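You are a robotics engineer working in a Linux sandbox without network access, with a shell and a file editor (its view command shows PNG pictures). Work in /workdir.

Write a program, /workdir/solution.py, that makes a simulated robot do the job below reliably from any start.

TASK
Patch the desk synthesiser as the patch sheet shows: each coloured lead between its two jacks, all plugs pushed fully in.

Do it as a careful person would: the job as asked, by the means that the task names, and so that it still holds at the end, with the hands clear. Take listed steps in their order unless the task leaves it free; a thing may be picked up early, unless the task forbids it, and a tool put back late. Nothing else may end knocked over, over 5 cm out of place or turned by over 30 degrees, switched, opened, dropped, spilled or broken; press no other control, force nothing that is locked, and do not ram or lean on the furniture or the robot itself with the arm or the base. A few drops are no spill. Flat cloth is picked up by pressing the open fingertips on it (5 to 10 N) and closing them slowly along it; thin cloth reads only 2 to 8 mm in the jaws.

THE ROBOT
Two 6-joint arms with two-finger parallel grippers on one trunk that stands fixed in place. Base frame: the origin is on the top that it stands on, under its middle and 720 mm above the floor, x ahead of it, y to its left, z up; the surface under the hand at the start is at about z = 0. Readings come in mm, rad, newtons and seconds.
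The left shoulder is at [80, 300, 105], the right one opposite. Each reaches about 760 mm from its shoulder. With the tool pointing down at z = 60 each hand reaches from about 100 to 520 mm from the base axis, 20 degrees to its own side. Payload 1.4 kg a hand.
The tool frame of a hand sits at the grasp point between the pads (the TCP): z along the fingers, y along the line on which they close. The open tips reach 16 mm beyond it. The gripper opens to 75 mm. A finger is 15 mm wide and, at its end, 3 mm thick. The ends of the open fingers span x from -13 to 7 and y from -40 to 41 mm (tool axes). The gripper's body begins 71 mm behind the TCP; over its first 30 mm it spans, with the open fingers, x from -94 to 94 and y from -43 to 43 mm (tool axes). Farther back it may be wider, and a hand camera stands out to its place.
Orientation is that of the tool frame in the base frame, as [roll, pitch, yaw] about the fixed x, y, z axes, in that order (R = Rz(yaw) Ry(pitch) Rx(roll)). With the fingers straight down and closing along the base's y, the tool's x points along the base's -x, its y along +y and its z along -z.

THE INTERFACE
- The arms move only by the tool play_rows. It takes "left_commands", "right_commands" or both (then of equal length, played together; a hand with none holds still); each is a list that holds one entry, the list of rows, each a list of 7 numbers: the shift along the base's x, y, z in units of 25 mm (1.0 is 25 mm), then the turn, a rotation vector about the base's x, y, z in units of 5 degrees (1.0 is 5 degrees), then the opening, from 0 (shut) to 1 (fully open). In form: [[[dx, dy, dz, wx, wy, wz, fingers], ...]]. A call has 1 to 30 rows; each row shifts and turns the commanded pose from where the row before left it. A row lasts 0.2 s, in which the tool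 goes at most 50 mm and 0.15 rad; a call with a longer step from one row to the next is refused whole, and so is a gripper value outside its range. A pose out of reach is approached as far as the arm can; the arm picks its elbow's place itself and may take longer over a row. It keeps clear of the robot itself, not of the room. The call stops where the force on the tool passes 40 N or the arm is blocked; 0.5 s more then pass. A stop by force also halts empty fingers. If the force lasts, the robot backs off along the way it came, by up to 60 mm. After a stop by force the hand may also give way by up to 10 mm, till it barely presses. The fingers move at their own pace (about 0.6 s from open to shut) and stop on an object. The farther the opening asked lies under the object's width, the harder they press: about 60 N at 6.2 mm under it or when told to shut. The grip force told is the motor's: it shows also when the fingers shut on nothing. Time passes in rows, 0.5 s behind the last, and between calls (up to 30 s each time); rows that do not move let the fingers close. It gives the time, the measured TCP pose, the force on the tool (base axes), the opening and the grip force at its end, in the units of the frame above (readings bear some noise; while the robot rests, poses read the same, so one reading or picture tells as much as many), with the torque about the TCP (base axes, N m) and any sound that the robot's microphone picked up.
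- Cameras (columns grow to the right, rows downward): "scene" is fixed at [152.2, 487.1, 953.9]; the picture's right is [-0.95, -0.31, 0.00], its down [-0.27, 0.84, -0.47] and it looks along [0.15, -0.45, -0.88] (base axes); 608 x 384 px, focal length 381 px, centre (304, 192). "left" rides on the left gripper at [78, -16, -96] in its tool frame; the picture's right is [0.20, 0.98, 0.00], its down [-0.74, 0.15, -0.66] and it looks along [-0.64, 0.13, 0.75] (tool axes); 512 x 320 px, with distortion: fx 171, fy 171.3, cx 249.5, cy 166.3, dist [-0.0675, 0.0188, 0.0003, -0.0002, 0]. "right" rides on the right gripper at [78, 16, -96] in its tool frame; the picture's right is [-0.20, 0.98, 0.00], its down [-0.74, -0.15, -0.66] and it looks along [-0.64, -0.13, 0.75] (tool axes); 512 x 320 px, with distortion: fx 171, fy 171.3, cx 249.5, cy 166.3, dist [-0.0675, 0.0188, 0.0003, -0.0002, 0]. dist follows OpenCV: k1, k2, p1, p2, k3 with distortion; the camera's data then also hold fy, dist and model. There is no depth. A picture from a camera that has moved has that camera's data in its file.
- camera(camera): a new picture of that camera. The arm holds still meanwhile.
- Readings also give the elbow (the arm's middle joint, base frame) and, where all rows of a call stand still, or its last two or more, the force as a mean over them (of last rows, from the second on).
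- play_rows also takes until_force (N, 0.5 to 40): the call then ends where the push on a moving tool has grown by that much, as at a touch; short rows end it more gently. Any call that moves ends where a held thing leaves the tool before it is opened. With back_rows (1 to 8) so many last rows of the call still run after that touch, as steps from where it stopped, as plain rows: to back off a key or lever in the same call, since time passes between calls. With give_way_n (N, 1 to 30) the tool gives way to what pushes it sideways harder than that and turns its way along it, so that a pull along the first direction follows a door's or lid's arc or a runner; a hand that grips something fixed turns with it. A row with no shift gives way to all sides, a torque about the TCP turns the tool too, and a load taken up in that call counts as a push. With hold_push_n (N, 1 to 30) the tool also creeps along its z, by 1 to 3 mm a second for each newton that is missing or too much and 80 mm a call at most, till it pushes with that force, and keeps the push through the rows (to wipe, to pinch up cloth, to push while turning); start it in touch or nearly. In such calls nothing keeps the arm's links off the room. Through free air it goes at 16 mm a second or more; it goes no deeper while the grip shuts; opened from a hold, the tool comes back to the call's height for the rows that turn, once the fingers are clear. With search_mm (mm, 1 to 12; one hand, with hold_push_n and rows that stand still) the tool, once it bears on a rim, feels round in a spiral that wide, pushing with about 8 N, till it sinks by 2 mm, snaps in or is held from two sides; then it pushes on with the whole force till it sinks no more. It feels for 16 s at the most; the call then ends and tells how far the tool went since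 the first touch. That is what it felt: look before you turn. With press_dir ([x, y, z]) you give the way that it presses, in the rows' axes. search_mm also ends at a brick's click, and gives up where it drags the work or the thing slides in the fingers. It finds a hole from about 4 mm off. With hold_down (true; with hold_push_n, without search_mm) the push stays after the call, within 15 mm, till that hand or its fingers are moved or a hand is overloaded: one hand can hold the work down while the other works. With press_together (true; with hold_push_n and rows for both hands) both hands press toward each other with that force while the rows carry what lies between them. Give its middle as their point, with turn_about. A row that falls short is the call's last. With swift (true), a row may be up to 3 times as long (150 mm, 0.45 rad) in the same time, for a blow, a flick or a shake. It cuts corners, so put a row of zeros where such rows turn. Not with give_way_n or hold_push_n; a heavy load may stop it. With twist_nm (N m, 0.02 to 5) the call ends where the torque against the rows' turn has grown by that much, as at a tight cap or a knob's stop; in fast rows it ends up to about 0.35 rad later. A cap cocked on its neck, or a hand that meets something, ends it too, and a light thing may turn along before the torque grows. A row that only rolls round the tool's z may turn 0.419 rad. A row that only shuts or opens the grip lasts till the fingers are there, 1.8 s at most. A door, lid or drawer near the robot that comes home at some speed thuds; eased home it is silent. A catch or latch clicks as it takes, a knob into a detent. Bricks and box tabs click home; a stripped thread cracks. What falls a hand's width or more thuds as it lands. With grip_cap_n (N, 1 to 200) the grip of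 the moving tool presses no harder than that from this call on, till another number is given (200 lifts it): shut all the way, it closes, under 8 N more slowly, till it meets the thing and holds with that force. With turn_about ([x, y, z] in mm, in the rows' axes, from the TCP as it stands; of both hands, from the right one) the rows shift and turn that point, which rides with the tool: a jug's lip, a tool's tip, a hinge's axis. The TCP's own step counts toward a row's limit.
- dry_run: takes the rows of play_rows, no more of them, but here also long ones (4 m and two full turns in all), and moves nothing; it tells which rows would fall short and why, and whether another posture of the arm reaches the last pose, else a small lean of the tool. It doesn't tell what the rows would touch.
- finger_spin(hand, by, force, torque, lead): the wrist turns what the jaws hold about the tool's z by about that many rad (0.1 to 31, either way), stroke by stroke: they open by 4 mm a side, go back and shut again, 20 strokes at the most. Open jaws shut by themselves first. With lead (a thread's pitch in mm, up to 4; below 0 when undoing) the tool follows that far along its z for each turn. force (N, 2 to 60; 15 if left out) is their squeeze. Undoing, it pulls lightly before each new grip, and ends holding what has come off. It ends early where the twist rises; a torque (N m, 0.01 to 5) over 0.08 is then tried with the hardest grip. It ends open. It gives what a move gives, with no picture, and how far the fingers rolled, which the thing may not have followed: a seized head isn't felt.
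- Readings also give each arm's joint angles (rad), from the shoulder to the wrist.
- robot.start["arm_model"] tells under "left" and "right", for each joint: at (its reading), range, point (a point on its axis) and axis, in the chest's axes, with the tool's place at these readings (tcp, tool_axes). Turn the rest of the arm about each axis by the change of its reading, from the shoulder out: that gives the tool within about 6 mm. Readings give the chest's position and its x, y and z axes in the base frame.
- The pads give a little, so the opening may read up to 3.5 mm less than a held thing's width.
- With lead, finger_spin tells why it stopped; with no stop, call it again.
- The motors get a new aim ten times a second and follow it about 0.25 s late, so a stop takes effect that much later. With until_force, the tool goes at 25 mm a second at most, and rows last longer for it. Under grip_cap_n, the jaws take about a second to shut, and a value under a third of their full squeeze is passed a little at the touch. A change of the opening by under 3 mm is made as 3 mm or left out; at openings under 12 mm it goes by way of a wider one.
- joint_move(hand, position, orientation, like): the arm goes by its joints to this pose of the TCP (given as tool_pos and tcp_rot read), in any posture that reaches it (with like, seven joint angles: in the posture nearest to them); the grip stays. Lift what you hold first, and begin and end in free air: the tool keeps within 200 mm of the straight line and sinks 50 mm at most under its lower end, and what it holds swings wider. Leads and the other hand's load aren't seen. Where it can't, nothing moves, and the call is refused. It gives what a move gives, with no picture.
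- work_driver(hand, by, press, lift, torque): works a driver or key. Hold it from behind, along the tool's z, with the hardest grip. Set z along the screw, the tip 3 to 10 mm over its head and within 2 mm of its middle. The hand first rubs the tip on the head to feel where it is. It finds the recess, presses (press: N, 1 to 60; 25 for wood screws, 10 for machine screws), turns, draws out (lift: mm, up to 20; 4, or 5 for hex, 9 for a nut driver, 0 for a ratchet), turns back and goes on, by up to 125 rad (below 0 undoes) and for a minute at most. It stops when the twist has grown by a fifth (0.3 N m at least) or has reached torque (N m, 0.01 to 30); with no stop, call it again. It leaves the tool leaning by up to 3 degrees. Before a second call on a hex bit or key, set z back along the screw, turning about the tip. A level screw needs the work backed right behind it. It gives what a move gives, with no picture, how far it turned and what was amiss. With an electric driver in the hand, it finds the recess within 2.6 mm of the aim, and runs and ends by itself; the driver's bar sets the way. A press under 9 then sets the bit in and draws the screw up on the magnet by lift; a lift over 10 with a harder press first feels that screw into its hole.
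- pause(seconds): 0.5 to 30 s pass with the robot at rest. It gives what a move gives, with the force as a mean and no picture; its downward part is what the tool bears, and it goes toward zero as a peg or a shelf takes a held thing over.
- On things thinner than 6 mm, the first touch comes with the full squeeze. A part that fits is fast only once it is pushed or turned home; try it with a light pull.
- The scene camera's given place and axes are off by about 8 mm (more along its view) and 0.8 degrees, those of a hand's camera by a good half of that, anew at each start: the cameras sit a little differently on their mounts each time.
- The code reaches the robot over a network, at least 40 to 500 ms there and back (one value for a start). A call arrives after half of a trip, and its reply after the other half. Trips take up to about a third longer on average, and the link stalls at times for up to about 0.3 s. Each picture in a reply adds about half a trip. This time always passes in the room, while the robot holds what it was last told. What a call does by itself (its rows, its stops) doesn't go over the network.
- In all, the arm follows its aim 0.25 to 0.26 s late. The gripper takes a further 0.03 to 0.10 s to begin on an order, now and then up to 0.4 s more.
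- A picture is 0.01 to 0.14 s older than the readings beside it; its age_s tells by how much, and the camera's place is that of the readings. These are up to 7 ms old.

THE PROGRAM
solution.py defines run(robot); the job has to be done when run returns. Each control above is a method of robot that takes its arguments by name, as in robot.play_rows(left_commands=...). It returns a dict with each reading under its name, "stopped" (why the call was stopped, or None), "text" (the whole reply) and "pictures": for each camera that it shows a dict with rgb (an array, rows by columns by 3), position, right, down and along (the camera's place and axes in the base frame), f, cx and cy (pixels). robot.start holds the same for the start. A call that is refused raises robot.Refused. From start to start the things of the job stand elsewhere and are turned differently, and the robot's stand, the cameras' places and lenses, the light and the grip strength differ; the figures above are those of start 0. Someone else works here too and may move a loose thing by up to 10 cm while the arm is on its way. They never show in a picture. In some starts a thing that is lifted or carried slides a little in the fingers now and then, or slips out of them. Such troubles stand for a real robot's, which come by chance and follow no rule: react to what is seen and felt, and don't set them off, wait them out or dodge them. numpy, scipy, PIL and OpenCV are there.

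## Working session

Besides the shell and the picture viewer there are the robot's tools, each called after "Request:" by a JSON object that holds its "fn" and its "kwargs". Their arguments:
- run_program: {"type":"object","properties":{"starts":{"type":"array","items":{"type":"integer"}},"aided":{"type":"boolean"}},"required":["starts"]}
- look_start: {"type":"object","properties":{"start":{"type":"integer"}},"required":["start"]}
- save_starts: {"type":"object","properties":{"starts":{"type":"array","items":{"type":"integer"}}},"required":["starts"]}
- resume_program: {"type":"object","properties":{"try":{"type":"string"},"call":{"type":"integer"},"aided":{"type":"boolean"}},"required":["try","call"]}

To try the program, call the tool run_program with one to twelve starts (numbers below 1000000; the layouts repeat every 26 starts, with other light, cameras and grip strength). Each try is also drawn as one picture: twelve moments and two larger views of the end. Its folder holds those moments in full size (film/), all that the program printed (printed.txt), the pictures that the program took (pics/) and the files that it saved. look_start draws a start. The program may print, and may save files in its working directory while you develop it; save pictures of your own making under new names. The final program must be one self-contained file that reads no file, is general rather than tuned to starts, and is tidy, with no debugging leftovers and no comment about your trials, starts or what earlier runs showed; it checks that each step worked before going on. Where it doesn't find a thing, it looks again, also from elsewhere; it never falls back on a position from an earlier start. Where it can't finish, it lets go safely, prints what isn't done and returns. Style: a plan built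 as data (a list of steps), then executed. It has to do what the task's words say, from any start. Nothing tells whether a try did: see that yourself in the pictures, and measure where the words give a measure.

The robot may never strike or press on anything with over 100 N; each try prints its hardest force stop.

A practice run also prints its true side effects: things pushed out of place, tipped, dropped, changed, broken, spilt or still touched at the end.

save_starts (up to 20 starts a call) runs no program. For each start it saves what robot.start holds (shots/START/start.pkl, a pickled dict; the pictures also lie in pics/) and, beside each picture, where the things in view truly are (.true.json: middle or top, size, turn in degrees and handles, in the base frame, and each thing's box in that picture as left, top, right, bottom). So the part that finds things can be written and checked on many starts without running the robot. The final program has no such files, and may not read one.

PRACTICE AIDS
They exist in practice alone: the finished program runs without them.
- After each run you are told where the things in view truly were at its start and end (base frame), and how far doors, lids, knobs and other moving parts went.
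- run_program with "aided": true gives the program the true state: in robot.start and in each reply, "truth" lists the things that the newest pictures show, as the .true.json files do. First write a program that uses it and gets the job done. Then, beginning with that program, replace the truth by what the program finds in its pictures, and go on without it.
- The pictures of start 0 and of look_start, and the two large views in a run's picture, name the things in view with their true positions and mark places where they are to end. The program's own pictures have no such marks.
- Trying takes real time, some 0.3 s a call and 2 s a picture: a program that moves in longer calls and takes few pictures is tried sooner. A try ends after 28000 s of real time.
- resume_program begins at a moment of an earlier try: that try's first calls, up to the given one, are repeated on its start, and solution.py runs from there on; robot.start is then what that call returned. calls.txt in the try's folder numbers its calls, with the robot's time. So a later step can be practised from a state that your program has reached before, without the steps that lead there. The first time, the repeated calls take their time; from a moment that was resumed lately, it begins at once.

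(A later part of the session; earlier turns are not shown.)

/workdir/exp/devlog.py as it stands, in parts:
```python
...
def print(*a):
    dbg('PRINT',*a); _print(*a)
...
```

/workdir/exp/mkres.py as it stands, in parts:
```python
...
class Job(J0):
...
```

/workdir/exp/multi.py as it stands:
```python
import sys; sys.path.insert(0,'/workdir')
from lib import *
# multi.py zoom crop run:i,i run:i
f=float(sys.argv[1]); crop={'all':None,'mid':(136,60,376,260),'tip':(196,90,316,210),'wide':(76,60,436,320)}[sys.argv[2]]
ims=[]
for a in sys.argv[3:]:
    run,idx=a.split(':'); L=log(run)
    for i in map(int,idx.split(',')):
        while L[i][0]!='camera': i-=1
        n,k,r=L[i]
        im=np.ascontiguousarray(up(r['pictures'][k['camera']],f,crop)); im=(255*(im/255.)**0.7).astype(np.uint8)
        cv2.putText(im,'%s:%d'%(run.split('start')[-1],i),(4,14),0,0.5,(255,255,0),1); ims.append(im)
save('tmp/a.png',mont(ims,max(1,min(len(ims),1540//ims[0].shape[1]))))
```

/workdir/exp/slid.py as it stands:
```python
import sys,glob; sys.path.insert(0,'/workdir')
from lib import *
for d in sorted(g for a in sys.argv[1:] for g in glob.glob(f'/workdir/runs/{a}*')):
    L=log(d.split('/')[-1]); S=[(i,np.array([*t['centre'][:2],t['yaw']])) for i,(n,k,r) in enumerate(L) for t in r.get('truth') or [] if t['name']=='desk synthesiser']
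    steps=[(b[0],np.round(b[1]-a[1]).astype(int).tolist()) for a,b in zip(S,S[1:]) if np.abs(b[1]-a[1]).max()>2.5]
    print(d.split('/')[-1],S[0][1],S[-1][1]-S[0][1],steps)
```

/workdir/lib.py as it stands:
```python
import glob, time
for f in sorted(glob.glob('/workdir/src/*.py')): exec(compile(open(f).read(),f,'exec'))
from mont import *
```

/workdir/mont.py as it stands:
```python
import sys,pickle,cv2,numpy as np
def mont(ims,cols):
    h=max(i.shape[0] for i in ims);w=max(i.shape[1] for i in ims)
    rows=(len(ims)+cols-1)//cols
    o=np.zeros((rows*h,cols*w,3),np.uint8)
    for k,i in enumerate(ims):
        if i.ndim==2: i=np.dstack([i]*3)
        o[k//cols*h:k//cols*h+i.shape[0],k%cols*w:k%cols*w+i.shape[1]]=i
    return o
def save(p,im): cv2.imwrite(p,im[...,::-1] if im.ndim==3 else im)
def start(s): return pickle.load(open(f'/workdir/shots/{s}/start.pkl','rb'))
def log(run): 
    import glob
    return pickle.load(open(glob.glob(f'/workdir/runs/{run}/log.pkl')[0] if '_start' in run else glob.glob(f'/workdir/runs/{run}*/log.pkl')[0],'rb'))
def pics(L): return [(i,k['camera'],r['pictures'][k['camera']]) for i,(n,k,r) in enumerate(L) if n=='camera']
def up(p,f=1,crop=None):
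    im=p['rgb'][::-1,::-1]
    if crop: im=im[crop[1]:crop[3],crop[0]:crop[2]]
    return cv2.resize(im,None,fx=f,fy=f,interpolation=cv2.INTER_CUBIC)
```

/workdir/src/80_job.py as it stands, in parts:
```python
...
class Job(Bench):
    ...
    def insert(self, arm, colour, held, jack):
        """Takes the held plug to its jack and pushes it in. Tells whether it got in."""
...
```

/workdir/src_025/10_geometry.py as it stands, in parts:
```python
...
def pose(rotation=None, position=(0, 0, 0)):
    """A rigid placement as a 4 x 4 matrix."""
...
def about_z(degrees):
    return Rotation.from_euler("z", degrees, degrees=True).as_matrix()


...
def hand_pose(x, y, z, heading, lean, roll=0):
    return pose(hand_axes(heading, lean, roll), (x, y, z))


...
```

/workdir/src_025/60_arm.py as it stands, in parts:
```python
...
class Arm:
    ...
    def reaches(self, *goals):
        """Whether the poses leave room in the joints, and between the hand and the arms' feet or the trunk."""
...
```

Request:
{"fn": "run_program", "kwargs": {"starts": [8,34,60,86,112,138,164,6,7,32,33,24], "aided": true}}

```text
start 8: the program ran to its end; ended at 627 s after 318 calls; force stops 0; side effects: none; picture: runs/027_start8/film.png
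truly, at the start (base frame, mm): red patch lead middle [395.0, 375.0, 3.0]; red plug middle [517.0, 356.0, 6.0], turned -89.0 degrees; yellow patch lead middle [210.0, -281.0, 3.0]; yellow plug middle [331.0, -258.0, 6.0], turned -89.0 degrees; yellow plug middle [332.0, -298.0, 6.0], turned -89.0 degrees; blue patch lead middle [269.0, 298.0, 3.0]; blue plug middle [392.0, 316.0, 6.0], turned -91.0 degrees; blue plug middle [391.0, 276.0, 6.0], turned -91.0 degrees; green patch lead middle [401.0, -237.0, 3.0]; green plug middle [522.0, -267.0, 6.0], turned -113.0 degrees; green plug middle [506.0, -304.0, 6.0], turned -113.0 degrees; orange patch lead middle [252.0, -444.0, 3.0]; orange plug middle [371.0, -410.0, 6.0], turned -83.0 degrees; orange plug middle [376.0, -450.0, 6.0], turned -83.0 degrees; diffuser block middle [400.0, 523.0, 53.0], turned -90.0 degrees; diffuser block middle [324.0, 523.0, 28.0], turned -94.0 degrees
truly, at the end (base frame, mm): red patch lead middle [242.0, 144.0, 15.0]; red plug middle [360.0, 111.0, 30.0], turned -87.0 degrees; red plug middle [356.0, 175.0, 30.0], turned -87.0 degrees; yellow patch lead middle [277.0, 27.0, 13.0]; yellow plug middle [372.0, -80.0, 30.0], turned -87.0 degrees; yellow plug middle [358.0, 143.0, 30.0], turned -86.0 degrees; blue patch lead middle [248.0, 46.0, 14.0]; blue plug middle [366.0, 16.0, 30.0], turned -87.0 degrees; blue plug middle [362.0, 79.0, 30.0], turned -86.0 degrees; green patch lead middle [349.0, -155.0, 16.0]; green plug middle [376.0, -144.0, 30.0], turned -87.0 degrees; green plug middle [370.0, -49.0, 30.0], turned -86.0 degrees; orange patch lead middle [259.0, -153.0, 14.0]; orange plug middle [377.0, -176.0, 30.0], turned -87.0 degrees; orange plug middle [373.0, -112.0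, 30.0], turned -86.0 degrees; diffuser block middle [248.0, 523.0, 15.0], turned -89.0 degrees
The synthesiser is patched.
calls 319 real 1839 s cpu 89

start 34: the program ran to its end; ended at 718 s after 357 calls; force stops 0; side effects: none; picture: runs/027_start34/film.png
truly, at the start (base frame, mm): red patch lead middle [395.0, 375.0, 3.0]; red plug middle [517.0, 396.0, 6.0], turned -89.0 degrees; red plug middle [517.0, 356.0, 6.0], turned -89.0 degrees; yellow patch lead middle [210.0, -281.0, 3.0]; yellow plug middle [331.0, -258.0, 6.0], turned -89.0 degrees; yellow plug middle [332.0, -298.0, 6.0], turned -89.0 degrees; blue patch lead middle [269.0, 298.0, 3.0]; blue plug middle [392.0, 316.0, 6.0], turned -91.0 degrees; blue plug middle [391.0, 276.0, 6.0], turned -91.0 degrees; green patch lead middle [401.0, -237.0, 3.0]; green plug middle [522.0, -267.0, 6.0], turned -113.0 degrees; green plug middle [506.0, -304.0, 6.0], turned -113.0 degrees; orange patch lead middle [252.0, -444.0, 3.0]; orange plug middle [371.0, -410.0, 6.0], turned -83.0 degrees; orange plug middle [376.0, -450.0, 6.0], turned -83.0 degrees; diffuser block middle [400.0, 523.0, 53.0], turned -90.0 degrees
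truly, at the end (base frame, mm): red patch lead middle [245.0, 134.0, 15.0]; red plug middle [364.0, 107.0, 30.0], turned -84.0 degrees; red plug middle [358.0, 170.0, 30.0], turned -84.0 degrees; yellow patch lead middle [284.0, 18.0, 13.0]; yellow plug middle [384.0, -84.0, 30.0], turned -84.0 degrees; yellow plug middle [361.0, 138.0, 30.0], turned -84.0 degrees; blue patch lead middle [255.0, 37.0, 14.0]; blue plug middle [374.0, 11.0, 30.0], turned -84.0 degrees; blue plug middle [368.0, 75.0, 30.0], turned -84.0 degrees; green patch lead middle [364.0, -159.0, 16.0]; green plug middle [391.0, -148.0, 30.0], turned -85.0 degrees; green plug middle [381.0, -53.0, 30.0], turned -84.0 degrees; orange patch lead middle [275.0, -161.0, 15.0]; orange plug middle [394.0, -180.0, 30.0], turned -84.0 degrees; orange plug middle [388.0, -116.0, 30.0], turned -84.0 degrees; diffuser block middle [324.0, 523.0, 28.0], turned -94.0 degrees
The synthesiser is patched.
calls 358 real 2126 s cpu 90

start 60: the program ran to its end; ended at 619 s after 302 calls; force stops 0; side effects: none; picture: runs/027_start60/film.png
truly, at the start (base frame, mm): red patch lead middle [395.0, 375.0, 3.0]; red plug middle [517.0, 356.0, 6.0], turned -89.0 degrees; yellow patch lead middle [210.0, -281.0, 3.0]; yellow plug middle [331.0, -258.0, 6.0], turned -89.0 degrees; yellow plug middle [332.0, -298.0, 6.0], turned -89.0 degrees; blue patch lead middle [269.0, 298.0, 3.0]; blue plug middle [392.0, 316.0, 6.0], turned -91.0 degrees; blue plug middle [391.0, 276.0, 6.0], turned -91.0 degrees; green patch lead middle [401.0, -237.0, 3.0]; green plug middle [522.0, -267.0, 6.0], turned -113.0 degrees; green plug middle [506.0, -304.0, 6.0], turned -113.0 degrees; orange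 patch lead middle [252.0, -444.0, 3.0]; orange plug middle [371.0, -410.0, 6.0], turned -83.0 degrees; orange plug middle [376.0, -450.0, 6.0], turned -83.0 degrees; diffuser block middle [400.0, 523.0, 53.0], turned -90.0 degrees; diffuser block middle [324.0, 523.0, 28.0], turned -94.0 degrees
truly, at the end (base frame, mm): red patch lead middle [242.0, 144.0, 14.0]; red plug middle [360.0, 112.0, 30.0], turned -87.0 degrees; red plug middle [357.0, 175.0, 30.0], turned -86.0 degrees; yellow patch lead middle [277.0, 27.0, 13.0]; yellow plug middle [372.0, -80.0, 30.0], turned -87.0 degrees; yellow plug middle [359.0, 143.0, 30.0], turned -86.0 degrees; blue patch lead middle [248.0, 47.0, 15.0]; blue plug middle [366.0, 16.0, 30.0], turned -87.0 degrees; blue plug middle [362.0, 80.0, 30.0], turned -86.0 degrees; green patch lead middle [348.0, -154.0, 16.0]; green plug middle [376.0, -144.0, 30.0], turned -87.0 degrees; green plug middle [370.0, -48.0, 30.0], turned -86.0 degrees; orange patch lead middle [260.0, -156.0, 15.0]; orange plug middle [378.0, -176.0, 30.0], turned -87.0 degrees; orange plug middle [374.0, -112.0, 30.0], turned -86.0 degrees; diffuser block middle [248.0, 523.0, 15.0], turned -89.0 degrees
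The synthesiser is patched.
calls 303 real 1844 s cpu 87

start 86: the program ran to its end; ended at 714 s after 301 calls; force stops 0; side effects: none; picture: runs/027_start86/film.png
truly, at the start (base frame, mm): red patch lead middle [395.0, 375.0, 3.0]; red plug middle [517.0, 396.0, 6.0], turned -89.0 degrees; red plug middle [517.0, 356.0, 6.0], turned -89.0 degrees; yellow patch lead middle [210.0, -281.0, 3.0]; yellow plug middle [331.0, -258.0, 6.0], turned -89.0 degrees; yellow plug middle [332.0, -298.0, 6.0], turned -89.0 degrees; blue patch lead middle [269.0, 298.0, 3.0]; blue plug middle [392.0, 316.0, 6.0], turned -91.0 degrees; blue plug middle [391.0, 276.0, 6.0], turned -91.0 degrees; green patch lead middle [401.0, -237.0, 3.0]; green plug middle [522.0, -267.0, 6.0], turned -113.0 degrees; green plug middle [506.0, -304.0, 6.0], turned -113.0 degrees; orange patch lead middle [252.0, -444.0, 3.0]; orange plug middle [371.0, -410.0, 6.0], turned -83.0 degrees; orange plug middle [376.0, -450.0, 6.0], turned -83.0 degrees; diffuser block middle [400.0, 523.0, 53.0], turned -90.0 degrees
truly, at the end (base frame, mm): red patch lead middle [241.0, 147.0, 14.0]; red plug middle [359.0, 114.0, 30.0], turned -88.0 degrees; red plug middle [356.0, 178.0, 30.0], turned -88.0 degrees; yellow patch lead middle [274.0, 31.0, 13.0]; yellow plug middle [367.0, -78.0, 30.0], turned -88.0 degrees; yellow plug middle [357.0, 146.0, 30.0], turned -87.0 degrees; blue patch lead middle [245.0, 51.0, 15.0]; blue plug middle [363.0, 18.0, 30.0], turned -88.0 degrees; blue plug middle [360.0, 82.0, 30.0], turned -87.0 degrees; green patch lead middle [342.0, -151.0, 16.0]; green plug middle [369.0, -142.0, 30.0], turned -88.0 degrees; green plug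 middle [366.0, -46.0, 30.0], turned -87.0 degrees; orange patch lead middle [254.0, -151.0, 14.0]; orange plug middle [371.0, -174.0, 30.0], turned -88.0 degrees; orange plug middle [368.0, -110.0, 30.0], turned -87.0 degrees; diffuser block middle [324.0, 523.0, 28.0], turned -94.0 degrees
The synthesiser is patched.
calls 302 real 1950 s cpu 85

start 112: the program ran to its end; ended at 759 s after 326 calls; force stops 0; side effects: none; picture: runs/027_start112/film.png
truly, at the start (base frame, mm): red patch lead middle [395.0, 375.0, 3.0]; red plug middle [517.0, 356.0, 6.0], turned -89.0 degrees; yellow patch lead middle [210.0, -281.0, 3.0]; yellow plug middle [331.0, -258.0, 6.0], turned -89.0 degrees; yellow plug middle [332.0, -298.0, 6.0], turned -89.0 degrees; blue patch lead middle [269.0, 298.0, 3.0]; blue plug middle [392.0, 316.0, 6.0], turned -91.0 degrees; blue plug middle [391.0, 276.0, 6.0], turned -91.0 degrees; green patch lead middle [401.0, -237.0, 3.0]; green plug middle [522.0, -267.0, 6.0], turned -113.0 degrees; green plug middle [506.0, -304.0, 6.0], turned -113.0 degrees; orange patch lead middle [252.0, -444.0, 3.0]; orange plug middle [371.0, -410.0, 6.0], turned -83.0 degrees; orange plug middle [376.0, -450.0, 6.0], turned -83.0 degrees; diffuser block middle [400.0, 523.0, 53.0], turned -90.0 degrees; diffuser block middle [324.0, 523.0, 28.0], turned -94.0 degrees
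truly, at the end (base frame, mm): red patch lead middle [242.0, 144.0, 14.0]; red plug middle [360.0, 112.0, 30.0], turned -87.0 degrees; red plug middle [356.0, 176.0, 30.0], turned -87.0 degrees; yellow patch lead middle [276.0, 28.0, 13.0]; yellow plug middle [371.0, -80.0, 30.0], turned -87.0 degrees; yellow plug middle [358.0, 144.0, 30.0], turned -86.0 degrees; blue patch lead middle [247.0, 48.0, 15.0]; blue plug middle [365.0, 16.0, 30.0], turned -87.0 degrees; blue plug middle [362.0, 80.0, 30.0], turned -87.0 degrees; green patch lead middle [347.0, -154.0, 16.0]; green plug middle [374.0, -143.0, 30.0], turned -88.0 degrees; green plug middle [369.0, -48.0, 30.0], turned -86.0 degrees; orange patch lead middle [259.0, -155.0, 15.0]; orange plug middle [376.0, -175.0, 30.0], turned -87.0 degrees; orange plug middle [373.0, -112.0, 30.0], turned -87.0 degrees; diffuser block middle [248.0, 675.0, 28.0], turned -85.0 degrees
The synthesiser is patched.
calls 327 real 2123 s cpu 96

start 138: the program ran to its end; ended at 597 s after 307 calls; force stops 0; side effects: none; picture: runs/027_start138/film.png
truly, at the start (base frame, mm): red patch lead middle [395.0, 375.0, 3.0]; red plug middle [517.0, 356.0, 6.0], turned -89.0 degrees; yellow patch lead middle [210.0, -281.0, 3.0]; yellow plug middle [331.0, -258.0, 6.0], turned -89.0 degrees; yellow plug middle [332.0, -298.0, 6.0], turned -89.0 degrees; blue patch lead middle [269.0, 298.0, 3.0]; blue plug middle [392.0, 316.0, 6.0], turned -91.0 degrees; blue plug middle [391.0, 276.0, 6.0], turned -91.0 degrees; green patch lead middle [401.0, -237.0, 3.0]; green plug middle [522.0, -267.0, 6.0], turned -113.0 degrees; green plug middle [506.0, -304.0, 6.0], turned -113.0 degrees; orange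 patch lead middle [252.0, -444.0, 3.0]; orange plug middle [371.0, -410.0, 6.0], turned -83.0 degrees; orange plug middle [376.0, -450.0, 6.0], turned -83.0 degrees; diffuser block middle [400.0, 523.0, 53.0], turned -90.0 degrees; diffuser block middle [324.0, 523.0, 28.0], turned -94.0 degrees
truly, at the end (base frame, mm): red patch lead middle [241.0, 151.0, 14.0]; red plug middle [358.0, 116.0, 30.0], turned -89.0 degrees; red plug middle [356.0, 179.0, 30.0], turned -88.0 degrees; yellow patch lead middle [271.0, 34.0, 13.0]; yellow plug middle [363.0, -76.0, 30.0], turned -89.0 degrees; yellow plug middle [357.0, 147.0, 30.0], turned -88.0 degrees; blue patch lead middle [243.0, 53.0, 14.0]; blue plug middle [361.0, 20.0, 30.0], turned -89.0 degrees; blue plug middle [359.0, 83.0, 30.0], turned -88.0 degrees; green patch lead middle [338.0, -150.0, 16.0]; green plug middle [365.0, -140.0, 30.0], turned -89.0 degrees; green plug middle [362.0, -45.0, 30.0], turned -88.0 degrees; orange patch lead middle [249.0, -148.0, 15.0]; orange plug middle [366.0, -172.0, 30.0], turned -88.0 degrees; orange plug middle [364.0, -108.0, 30.0], turned -88.0 degrees; diffuser block middle [248.0, 523.0, 15.0], turned -89.0 degrees
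The synthesiser is patched.
calls 308 real 1779 s cpu 90

start 164: the program ran to its end; ended at 607 s after 310 calls; force stops 0; side effects: none; picture: runs/027_start164/film.png
truly, at the start (base frame, mm): red patch lead middle [395.0, 375.0, 3.0]; red plug middle [517.0, 396.0, 6.0], turned -89.0 degrees; red plug middle [517.0, 356.0, 6.0], turned -89.0 degrees; yellow patch lead middle [210.0, -281.0, 3.0]; yellow plug middle [331.0, -258.0, 6.0], turned -89.0 degrees; yellow plug middle [332.0, -298.0, 6.0], turned -89.0 degrees; blue patch lead middle [269.0, 298.0, 3.0]; blue plug middle [392.0, 316.0, 6.0], turned -91.0 degrees; blue plug middle [391.0, 276.0, 6.0], turned -91.0 degrees; green patch lead middle [401.0, -237.0, 3.0]; green plug middle [522.0, -267.0, 6.0], turned -113.0 degrees; green plug middle [506.0, -304.0, 6.0], turned -113.0 degrees; orange patch lead middle [252.0, -444.0, 3.0]; orange plug middle [371.0, -410.0, 6.0], turned -83.0 degrees; orange plug middle [376.0, -450.0, 6.0], turned -83.0 degrees; diffuser block middle [400.0, 523.0, 53.0], turned -90.0 degrees
truly, at the end (base frame, mm): red patch lead middle [242.0, 142.0, 14.0]; red plug middle [361.0, 111.0, 30.0], turned -86.0 degrees; red plug middle [357.0, 175.0, 30.0], turned -86.0 degrees; yellow patch lead middle [277.0, 27.0, 13.0]; yellow plug middle [373.0, -80.0, 30.0], turned -87.0 degrees; yellow plug middle [359.0, 143.0, 30.0], turned -86.0 degrees; blue patch lead middle [248.0, 46.0, 14.0]; blue plug middle [367.0, 16.0, 30.0], turned -87.0 degrees; blue plug middle [363.0, 79.0, 30.0], turned -86.0 degrees; green patch lead middle [350.0, -154.0, 16.0]; green plug middle [377.0, -144.0, 30.0], turned -87.0 degrees; green plug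 middle [371.0, -49.0, 30.0], turned -86.0 degrees; orange patch lead middle [261.0, -155.0, 15.0]; orange plug middle [379.0, -176.0, 30.0], turned -86.0 degrees; orange plug middle [375.0, -112.0, 30.0], turned -86.0 degrees; diffuser block middle [248.0, 523.0, 15.0], turned -89.0 degrees
The synthesiser is patched.
calls 311 real 1762 s cpu 91

start 6: the program ran to its end; ended at 654 s after 329 calls; force stops 0; side effects: none; picture: runs/027_start6/film.png
truly, at the start (base frame, mm): red patch lead middle [372.0, 446.0, 3.0]; red plug middle [491.0, 482.0, 6.0], turned -82.0 degrees; red plug middle [496.0, 443.0, 6.0], turned -82.0 degrees; yellow patch lead middle [282.0, -177.0, 3.0]; yellow plug middle [404.0, -153.0, 6.0], turned -88.0 degrees; yellow plug middle [405.0, -193.0, 6.0], turned -88.0 degrees; blue patch lead middle [316.0, 313.0, 3.0]; blue plug middle [412.0, 386.0, 6.0], turned -53.0 degrees; blue plug middle [436.0, 354.0, 6.0], turned -53.0 degrees; green patch lead middle [226.0, -250.0, 3.0]; green plug middle [350.0, -234.0, 6.0], turned -92.0 degrees; green plug middle [348.0, -274.0, 6.0], turned -92.0 degrees; orange patch lead middle [396.0, -353.0, 3.0]; orange plug middle [510.0, -305.0, 6.0], turned -76.0 degrees; orange plug middle [519.0, -343.0, 6.0], turned -76.0 degrees; desk synthesiser middle [410.0, 94.0, 36.0], turned -84.0 degrees
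truly, at the end (base frame, mm): red patch lead middle [201.0, 223.0, 14.0]; red plug middle [321.0, 197.0, 30.0], turned -84.0 degrees; red plug middle [314.0, 261.0, 30.0], turned -84.0 degrees; yellow patch lead middle [240.0, 108.0, 14.0]; yellow plug middle [341.0, 6.0, 30.0], turned -85.0 degrees; yellow plug middle [317.0, 229.0, 30.0], turned -83.0 degrees; blue patch lead middle [210.0, 126.0, 25.0]; blue plug middle [324.0, 165.0, 30.0], turned -84.0 degrees; blue plug middle [331.0, 102.0, 30.0], turned 96.0 degrees; green patch lead middle [231.0, -25.0, 15.0]; green plug middle [348.0, -57.0, 30.0], turned -84.0 degrees; green plug middle [338.0, 38.0, 30.0], turned -84.0 degrees; orange patch lead middle [233.0, -76.0, 15.0]; orange plug middle [352.0, -89.0, 30.0], turned -84.0 degrees; orange plug middle [344.0, -26.0, 30.0], turned -84.0 degrees; ball grille middle [313.0, -760.0, 143.0], turned -90.0 degrees
The synthesiser is patched.
calls 330 real 1890 s cpu 102

start 7: the program ran to its end; ended at 886 s after 391 calls; force stops 0; side effects: none; picture: runs/027_start7/film.png
truly, at the start (base frame, mm): red patch lead middle [206.0, 460.0, 3.0]; red plug middle [329.0, 475.0, 6.0], turned -92.0 degrees; red plug middle [328.0, 435.0, 6.0], turned -92.0 degrees; yellow patch lead middle [322.0, -218.0, 3.0]; yellow plug middle [428.0, -154.0, 6.0], turned -68.0 degrees; yellow plug middle [443.0, -191.0, 6.0], turned -68.0 degrees; blue patch lead middle [319.0, 357.0, 3.0]; blue plug middle [429.0, 416.0, 6.0], turned -71.0 degrees; blue plug middle [442.0, 378.0, 6.0], turned -71.0 degrees; green patch lead middle [345.0, -326.0, 3.0]; green plug middle [448.0, -257.0, 6.0], turned -65.0 degrees; green plug middle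 [464.0, -293.0, 6.0], turned -65.0 degrees; orange patch lead middle [376.0, -403.0, 3.0]; orange plug middle [488.0, -348.0, 6.0], turned -73.0 degrees; orange plug middle [499.0, -386.0, 6.0], turned -73.0 degrees; desk synthesiser middle [351.0, 106.0, 36.0], turned -87.0 degrees
truly, at the end (base frame, mm): red patch lead middle [149.0, 244.0, 15.0]; red plug middle [267.0, 212.0, 30.0], turned -86.0 degrees; red plug middle [263.0, 276.0, 30.0], turned -86.0 degrees; yellow patch lead middle [183.0, 127.0, 14.0]; yellow plug middle [280.0, 21.0, 30.0], turned -87.0 degrees; yellow plug middle [265.0, 244.0, 30.0], turned -86.0 degrees; blue patch lead middle [155.0, 147.0, 14.0]; blue plug middle [274.0, 117.0, 30.0], turned -86.0 degrees; blue plug middle [269.0, 180.0, 30.0], turned -86.0 degrees; green patch lead middle [168.0, -6.0, 14.0]; green plug middle [284.0, -43.0, 30.0], turned -86.0 degrees; green plug middle [278.0, 53.0, 30.0], turned -86.0 degrees; orange patch lead middle [168.0, -57.0, 15.0]; orange plug middle [287.0, -75.0, 30.0], turned -86.0 degrees; orange plug middle [281.0, -11.0, 30.0], turned -86.0 degrees; ball grille middle [263.0, -760.0, 143.0], turned -90.0 degrees
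The synthesiser is patched.
calls 392 real 2313 s cpu 113

start 32: the program ran to its end; ended at 736 s after 353 calls; force stops 0; side effects: none; picture: runs/027_start32/film.png
truly, at the start (base frame, mm): red patch lead middle [372.0, 446.0, 3.0]; red plug middle [491.0, 482.0, 6.0], turned -82.0 degrees; red plug middle [496.0, 443.0, 6.0], turned -82.0 degrees; yellow patch lead middle [282.0, -177.0, 3.0]; yellow plug middle [404.0, -153.0, 6.0], turned -88.0 degrees; yellow plug middle [405.0, -193.0, 6.0], turned -88.0 degrees; blue patch lead middle [316.0, 313.0, 3.0]; blue plug middle [412.0, 386.0, 6.0], turned -53.0 degrees; blue plug middle [436.0, 354.0, 6.0], turned -53.0 degrees; green patch lead middle [226.0, -250.0, 3.0]; green plug middle [350.0, -234.0, 6.0], turned -92.0 degrees; green plug middle [348.0, -274.0, 6.0], turned -92.0 degrees; orange patch lead middle [396.0, -353.0, 3.0]; orange plug middle [510.0, -305.0, 6.0], turned -76.0 degrees; orange plug middle [519.0, -343.0, 6.0], turned -76.0 degrees; desk synthesiser middle [410.0, 94.0, 36.0], turned -84.0 degrees
truly, at the end (base frame, mm): red patch lead middle [202.0, 222.0, 14.0]; red plug middle [321.0, 196.0, 30.0], turned -84.0 degrees; red plug middle [314.0, 260.0, 30.0], turned -83.0 degrees; yellow patch lead middle [241.0, 106.0, 14.0]; yellow plug middle [343.0, 6.0, 30.0], turned -84.0 degrees; yellow plug middle [318.0, 228.0, 30.0], turned -83.0 degrees; blue patch lead middle [211.0, 124.0, 24.0]; blue plug middle [325.0, 164.0, 30.0], turned -83.0 degrees; blue plug middle [332.0, 101.0, 30.0], turned 96.0 degrees; green patch lead middle [233.0, -26.0, 14.0]; green plug middle [350.0, -58.0, 30.0], turned -84.0 degrees; green plug middle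 [339.0, 37.0, 30.0], turned -83.0 degrees; orange patch lead middle [236.0, -77.0, 15.0]; orange plug middle [354.0, -90.0, 30.0], turned -84.0 degrees; orange plug middle [347.0, -26.0, 30.0], turned -83.0 degrees; ball grille middle [313.0, -760.0, 143.0], turned -90.0 degrees
The synthesiser is patched.
calls 354 real 2074 s cpu 101

start 33: the program ran to its end; ended at 751 s after 387 calls; force stops 0; side effects: none; picture: runs/027_start33/film.png
truly, at the start (base frame, mm): red patch lead middle [206.0, 460.0, 3.0]; red plug middle [329.0, 475.0, 6.0], turned -92.0 degrees; red plug middle [328.0, 435.0, 6.0], turned -92.0 degrees; yellow patch lead middle [322.0, -218.0, 3.0]; yellow plug middle [428.0, -154.0, 6.0], turned -68.0 degrees; yellow plug middle [443.0, -191.0, 6.0], turned -68.0 degrees; blue patch lead middle [319.0, 357.0, 3.0]; blue plug middle [429.0, 416.0, 6.0], turned -71.0 degrees; blue plug middle [442.0, 378.0, 6.0], turned -71.0 degrees; green patch lead middle [345.0, -326.0, 3.0]; green plug middle [448.0, -257.0, 6.0], turned -65.0 degrees; green plug middle [464.0, -293.0, 6.0], turned -65.0 degrees; orange patch lead middle [376.0, -403.0, 3.0]; orange plug middle [488.0, -348.0, 6.0], turned -73.0 degrees; orange plug middle [499.0, -386.0, 6.0], turned -73.0 degrees; desk synthesiser middle [351.0, 106.0, 36.0], turned -87.0 degrees
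truly, at the end (base frame, mm): red patch lead middle [149.0, 241.0, 16.0]; red plug middle [268.0, 211.0, 30.0], turned -86.0 degrees; red plug middle [263.0, 275.0, 30.0], turned -85.0 degrees; yellow patch lead middle [185.0, 124.0, 14.0]; yellow plug middle [283.0, 20.0, 30.0], turned -86.0 degrees; yellow plug middle [266.0, 243.0, 30.0], turned -85.0 degrees; blue patch lead middle [157.0, 146.0, 14.0]; blue plug middle [276.0, 115.0, 30.0], turned -86.0 degrees; blue plug middle [271.0, 179.0, 30.0], turned -85.0 degrees; green patch lead middle [172.0, -7.0, 14.0]; green plug middle [288.0, -44.0, 30.0], turned -86.0 degrees; green plug middle [281.0, 52.0, 30.0], turned -85.0 degrees; orange patch lead middle [173.0, -58.0, 15.0]; orange plug middle [291.0, -76.0, 30.0], turned -86.0 degrees; orange plug middle [286.0, -12.0, 30.0], turned -86.0 degrees; ball grille middle [263.0, -760.0, 143.0], turned -90.0 degrees
The synthesiser is patched.
calls 388 real 2086 s cpu 106

start 24: the program ran to its end; ended at 1581 s after 602 calls; force stops 0; side effects: none; picture: runs/027_start24/film.png
truly, at the start (base frame, mm): red patch lead middle [457.0, 283.0, 38.0]; red plug middle [539.0, 359.0, 6.0], turned -59.0 degrees; red plug middle [561.0, 324.0, 6.0], turned -59.0 degrees; yellow patch lead middle [216.0, -291.0, 3.0]; yellow plug middle [315.0, -217.0, 6.0], turned -62.0 degrees; yellow plug middle [334.0, -252.0, 6.0], turned -62.0 degrees; blue patch lead middle [337.0, 367.0, 3.0]; blue plug middle [460.0, 380.0, 6.0], turned -93.0 degrees; blue plug middle [458.0, 340.0, 6.0], turned -93.0 degrees; green patch lead middle [328.0, -284.0, 6.0]; green plug middle [451.0, -285.0, 6.0], turned -101.0 degrees; green plug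 middle [443.0, -324.0, 6.0], turned -101.0 degrees; orange patch lead middle [380.0, -447.0, 3.0]; orange plug middle [484.0, -379.0, 6.0], turned -66.0 degrees; orange plug middle [500.0, -416.0, 6.0], turned -66.0 degrees; desk synthesiser middle [419.0, 57.0, 36.0], turned -87.0 degrees
truly, at the end (base frame, mm): red patch lead middle [397.0, 230.0, 48.0]; red plug middle [334.0, 230.0, 30.0], turned -88.0 degrees; red plug middle [560.0, 314.0, 6.0], turned -35.0 degrees; yellow patch lead middle [251.0, 82.0, 14.0]; yellow plug middle [346.0, -26.0, 30.0], turned -88.0 degrees; yellow plug middle [336.0, 198.0, 30.0], turned -87.0 degrees; blue patch lead middle [224.0, 101.0, 14.0]; blue plug middle [342.0, 70.0, 30.0], turned -88.0 degrees; blue plug middle [339.0, 134.0, 30.0], turned -87.0 degrees; green patch lead middle [237.0, -49.0, 16.0]; green plug middle [349.0, -90.0, 30.0], turned -88.0 degrees; green plug middle [345.0, 6.0, 30.0], turned -87.0 degrees; orange patch lead middle [233.0, -100.0, 15.0]; orange plug middle [350.0, -122.0, 30.0], turned -88.0 degrees; orange plug middle [347.0, -58.0, 30.0], turned -87.0 degrees; diffuser block middle [324.0, 573.0, 28.0], turned -94.0 degrees
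red lead into OSCILLATOR PITCH: the red cord doesn't lie as thought
red lead into OSCILLATOR PITCH: the red cord doesn't lie as thought
red lead into OSCILLATOR PITCH: the red cord doesn't lie as thought
red lead into OSCILLATOR PITCH: the red cord doesn't lie as thought
red lead into OSCILLATOR PITCH: the red cord doesn't lie as thought
red lead into OSCILLATOR PITCH: the red cord doesn't lie as thought
red lead into OSCILLATOR PITCH: the red cord doesn't lie as thought
red lead into OSCILLATOR PITCH: the red cord doesn't lie as thought
red lead into OSCILLATOR PITCH: the red cord doesn't lie as thought
red lead into OSCILLATOR PITCH: the red cord doesn't lie as thought
red lead into OSCILLATOR PITCH: the red cord doesn't lie as thought
red lead into OSCILLATOR PITCH: no hand can take the red plug
red lead into OSCILLATOR PITCH: no hand can take the red plug
red lead into OSCILLATOR PITCH: no hand can take the red plug
red lead into OSCILLATOR PITCH: the red cord doesn't lie as thought
red lead into OSCILLATOR PITCH: the red cord doesn't lie as thought
red lead into OSCILLATOR PITCH: no hand can take the red plug
red lead into OSCILLATOR PITCH: no hand can take the red plug
Not done: red lead into OSCILLATOR PITCH
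calls 603 real 3270 s cpu 419
```

```bash
cd /workdir; grep -n "" runs/027_start24/dbg.txt | sed -n '/STEP red lead into SEQUENCER PITCH/,$p' | cut -d: -f2- | grep -v -E "aimed|press|seating" | head -70 | cut -c1-210; python3 exp/slid.py 027 2>&1 | tail -14
```

```text
[228] STEP red lead into SEQUENCER PITCH
[233] left sees r0.96/0.00+0(549,356,30) r0.96/0.00+0(571,320,29)
[233] take red [549.35 356.09] 30.65 left (False, 21, -12, 0, 28.0) 1.55 0
[235] left sees r0.97/0.00+0(548,355,30) r0.96/0.00+0(569,320,31)
[238] touch 1.29 [1.3 0.7 5.9]
[238] down [ 1.57 -0.15  1.33] 1.29
[240] hoist 200.21 292.0
[246] panel weak 0.3 5
[246] hold [-0.15 -0.13] 0.95 10.6
[257] STEP red lead into OSCILLATOR PITCH
[259] left sees r0.95/0.03+0(570,311,55)
[261] left sees r0.95/0.03+0(570,311,54)
[261] drag red [570.76 311.14] 54.87 at [537.02 201.7 ] 38.87 left (False, 2, -20, -50, 27.5) [-18.5  118.57   0.  ] to [563.49 357.73] 39.8 16.77
[263] stretch [537.02 201.7 ] 38.87 0.0 0.0 0 False
[263] PRINT red lead into OSCILLATOR PITCH: the red cord doesn't lie as thought
[263] STEP red lead into OSCILLATOR PITCH
[267] left sees r0.95/0.02+0(569,311,55)
[267] drag red [569.9  311.26] 55.47 at [531.46 203.34] 27.47 left (False, 2, -20, -25, 21.25) [-55.35 106.47   0.  ] to [548.16 353.08] 30.98 15.21
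[269] stretch [531.46 203.34] 27.47 0.0 0.0 0 False
[269] PRINT red lead into OSCILLATOR PITCH: the red cord doesn't lie as thought
[269] STEP red lead into OSCILLATOR PITCH
[273] left sees r0.96/0.02+0(570,309,54)
[273] drag red [570.73 309.88] 54.28 at [537.48 208.77] 42.28 left (False, 2, -20, -50, 27.5) [-25.52 117.25   0.  ] to [559.94 359.46] 34.86 17.89
[275] stretch [537.48 208.77] 42.28 0.0 0.0 0 False
[275] PRINT red lead into OSCILLATOR PITCH: the red cord doesn't lie as thought
[275] STEP orange lead into AMPLIFIER LEVEL
[281] right sees o0.86/0.03+0(489,-379,21) o0.72/0.09+0(504,-416,22)
[283] right sees o0.87/0.05+0(501,-417,20) o0.75/0.01+0(469,-386,19)
[283] take orange [ 489.05 -379.23] 21.84 right (False, 28, 0, 0, 28.0) -0.05 11
[285] right sees o0.88/0.02+0(504,-415,23) o0.87/0.02+0(487,-379,23)
[288] touch 0.39 [-1.1  0.6  6.1]
[288] down [ 0.07 -0.07  0.46] 0.39
[294] hold [-0.27  0.17] 0.95 10.3
[305] STEP orange lead into ENVELOPE OUT
[307] right sees o0.86/0.00+0(401,-355,-36)
[307] take orange [ 401.06 -355.04] -36.22 right (False, 28, 0, 0, 28.0) -0.33 9
[309] right sees o0.88/0.02+0(400,-356,-36)
[312] touch -0.07 [-1.4 -0.2  6.3]
[312] down [ 0.62  0.37 -0.04] -0.07
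[318] hold [-0.51  0.65] 0.96 10.3
[324] stuck [-4.11  1.71 -2.77] 0
[337] STEP check all plugs
[351] STEP red lead into OSCILLATOR PITCH
[356] left sees r0.96/0.03+0(570,311,55)
[358] left sees r0.95/0.03+0(570,311,54)
[358] drag red [570.86 311.45] 54.75 at [536.47 202.67] 30.75 left (False, 2, -20, -25, 21.25) [-61.35 103.13   0.  ] to [546.66 352.13] 32.93 17.12
[360] stretch [536.47 202.67] 30.75 0.0 0.0 0 False
[360] PRINT red lead into OSCILLATOR PITCH: the red cord doesn't lie as thought
[360] STEP red lead into OSCILLATOR PITCH
[365] left sees r0.95/0.02+0(570,310,54)
[367] left sees r0.95/0.02+0(570,310,55)
[367] drag red [570.25 310.24] 55.15 at [531.26 202.88] 27.15 left (False, 2, -20, -25, 21.25) [-54.76 106.78   0.  ] to [548.68 352.31] 30.58 18.25
[369] stretch [531.26 202.88] 27.15 0.0 0.0 0 False
[369] PRINT red lead into OSCILLATOR PITCH: the red cord doesn't lie as thought
[369] STEP red lead into OSCILLATOR PITCH
[373] left sees r0.95/0.02+0(571,309,54)
[375] left sees r0.95/0.02+0(570,309,55)
[377] left sees r0.72/0.16+0(569,309,-129)
[379] left sees
[379] drag red [571.11 309.85] 54.84 at [508.6 279.2] 22.84 left (False, 2, -20, 25, 21.25) [-46.58 110.59   0.  ] to [520.22 392.58] 2.74 12.47
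[381] stretch [517.31 259.09] 10.84 0.98 0.0 0 False
[381] PRINT red lead into OSCILLATOR PITCH: the red cord doesn't lie as thought
[381] STEP check all plugs
[394] STEP red lead into OSCILLATOR PITCH
[399] left sees r0.95/0.02+0(571,311,54)
[401] left sees r0.95/0.03+0(570,311,54)
[403] left sees r0.75/0.17+0(571,313,52)
[405] left sees
[405] drag red [571.1  311.21] 54.86 at [536.73 290.9 ] 14.86 left (False, 12, -20, 0, 15.0) [-30.78 115.99   0.  ] to [535.03 410.23] 6.57 8.55
[407] stretch [536.73 290.9 ] 14.86 0.0 0.0 0 False
027_start112 [439.   6. -89.] [ 6. -1.  2.] [(234, [4, -1, 1])]
027_start138 [439.   6. -89.] [1. 0. 1.] []
027_start164 [439.   6. -89.] [ 8. -1.  3.] [(165, [4, -1, 2]), (242, [3, 0, 1])]
027_start24 [419.  57. -87.] [3. 1. 0.] []
027_start32 [410.  94. -84.] [3. 0. 1.] [(287, [3, 0, 1])]
027_start33 [351. 106. -87.] [5. 0. 1.] [(310, [4, 0, 1])]
027_start34 [439.   6. -89.] [16. -3.  5.] [(170, [3, -1, 2]), (243, [3, 0, 1]), (270, [3, -1, 1])]
027_start6 [410.  94. -84.] [1. 0. 0.] []
027_start60 [439.   6. -89.] [ 7. -1.  2.] [(208, [5, 0, 1])]
027_start7 [351. 106. -87.] [3. 0. 1.] []
027_start8 [439.   6. -89.] [ 7. -2.  2.] [(219, [3, -1, 1]), (242, [3, -1, 1])]
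027_start86 [439.   6. -89.] [ 4. -1.  1.] []
```

View /workdir/runs/027_start34/film.png

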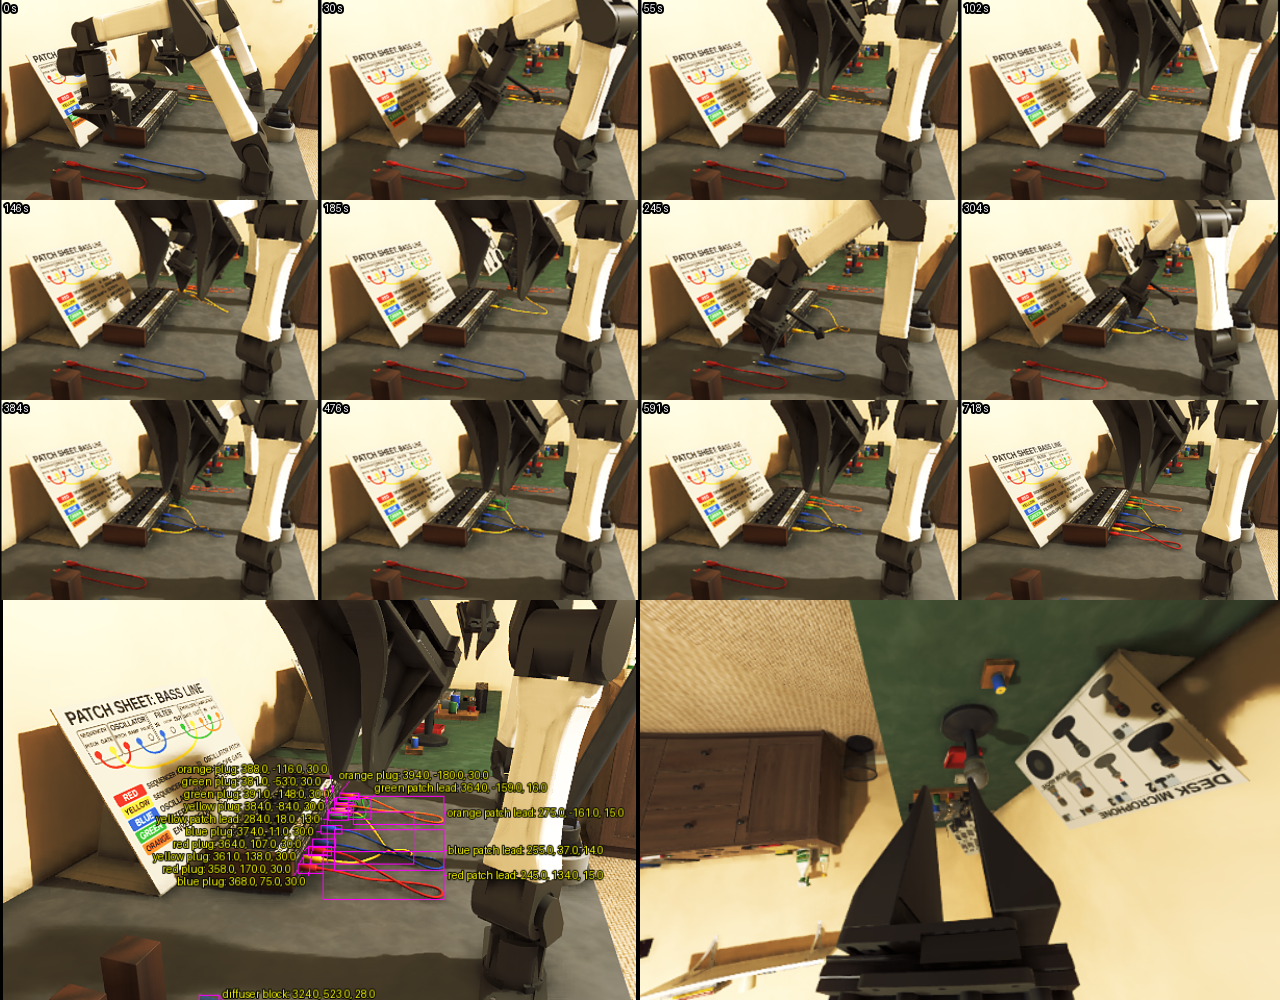

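```bash
cd /workdir; grep -E "take green|STEP green" runs/027_start34/dbg.txt runs/027_start138/dbg.txt | cut -c1-150; python3 exp/multi.py 1.5 all 027_start34:357 027_start138:307 027_start24:233,259,261,381
```

```text
runs/027_start34/dbg.txt:[148] STEP green lead into AMPLIFIER IN
runs/027_start34/dbg.txt:[153] take green [ 508.88 -258.85] -21.74 right (False, 21, 12, 0, 28.0) 1.1 10
runs/027_start34/dbg.txt:[184] STEP green lead into FILTER OUT
runs/027_start34/dbg.txt:[186] take green [ 494.38 -296.68] -22.03 right (False, 28, 0, 0, 28.0) -0.3 7
runs/027_start138/dbg.txt:[142] STEP green lead into AMPLIFIER IN
runs/027_start138/dbg.txt:[147] take green [ 508.24 -259.23] -21.64 right (False, 21, 12, 0, 28.0) 1.07 10
runs/027_start138/dbg.txt:[169] STEP green lead into FILTER OUT
runs/027_start138/dbg.txt:[171] take green [ 493.11 -298.18] -22.44 right (False, 28, 0, 0, 28.0) -0.3 7
```

View /workdir/tmp/a.png

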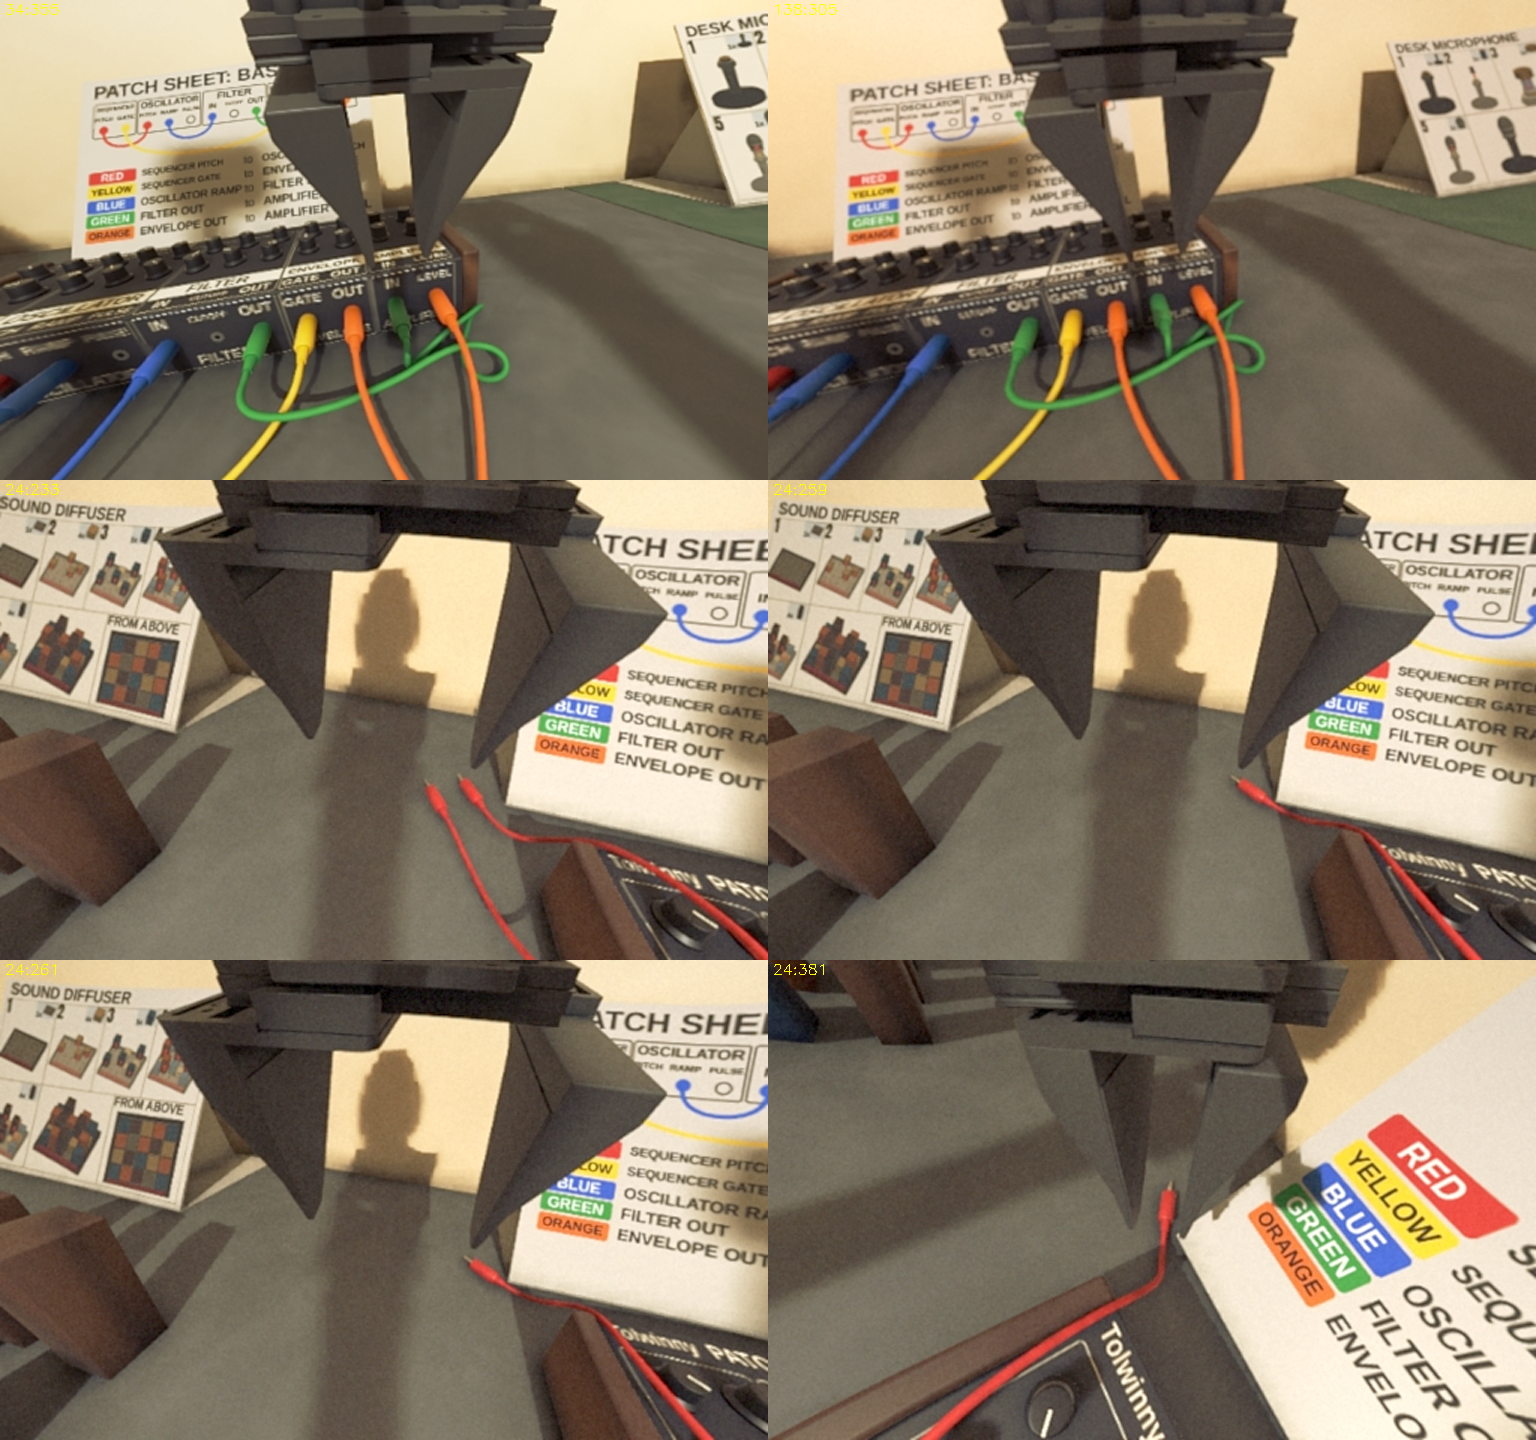

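```bash
cd /workdir; cp -r src src_027; cat > exp/hoist.py <<'P'
import sys; sys.path.insert(0,'/workdir')
from lib import *
L=log('027_start24')
class R: pass
rb=R(); rb.start=L[0][2]; job=Job(rb); arm=job.arms[0]
for cand in ((-90,412,380,0,60),(-90,412,380,20,60),(-90,412,380,0,75),(-70,400,420,0,75),(-60,400,430,10,85),(-110,380,360,0,60),(-60,420,400,15,70)):
    ok=[]
    for px in (282,320,350,387):
        for py,yaw in ((-115,0),(0,-10),(0,0),(0,10),(57,3),(115,0),(115,10)):
            job.panel=pose(about_z(yaw),(px,py,0))
            ok.append('+' if arm.reaches(job.panel@hand_pose(*cand)) else '.')
        ok.append(' ')
    print(cand,''.join(ok),round(math.dist(cand[:3],(229,256,0))))
P
python3 exp/hoist.py; python3 exp/mkres.py 027_start24 228 src_027
```

```text
(-90, 412, 380, 0, 60) ....... +...... ++..... +++.+..  520
(-90, 412, 380, 20, 60) .+..... .++.++. .++++++ +++++++  520
(-90, 412, 380, 0, 75) +...... ++..... +++.++. +++++++  520
(-70, 400, 420, 0, 75) .+..... +++.... +++.++. +++++++  535
(-60, 400, 430, 10, 85) .++..+. +++.+++ +++++++ +++++++  538
(-110, 380, 360, 0, 60) ....... .+..... ++..... +++++..  510
(-60, 420, 400, 15, 70) .++..+. +++.+++ +++++++ +++++++  520
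ok {8: 'yellow', 1: 'yellow', 3: 'blue', 5: 'blue', 10: 'green', 7: 'green'} {8: np.float64(0.7907867431640625), 1: np.float64(1.12261962890625), 3: np.float64(0.08198165893554688), 5: np.float64(0.353240966796875), 10: np.float64(0.611328125), 7: np.float64(0.61907958984375)}
```

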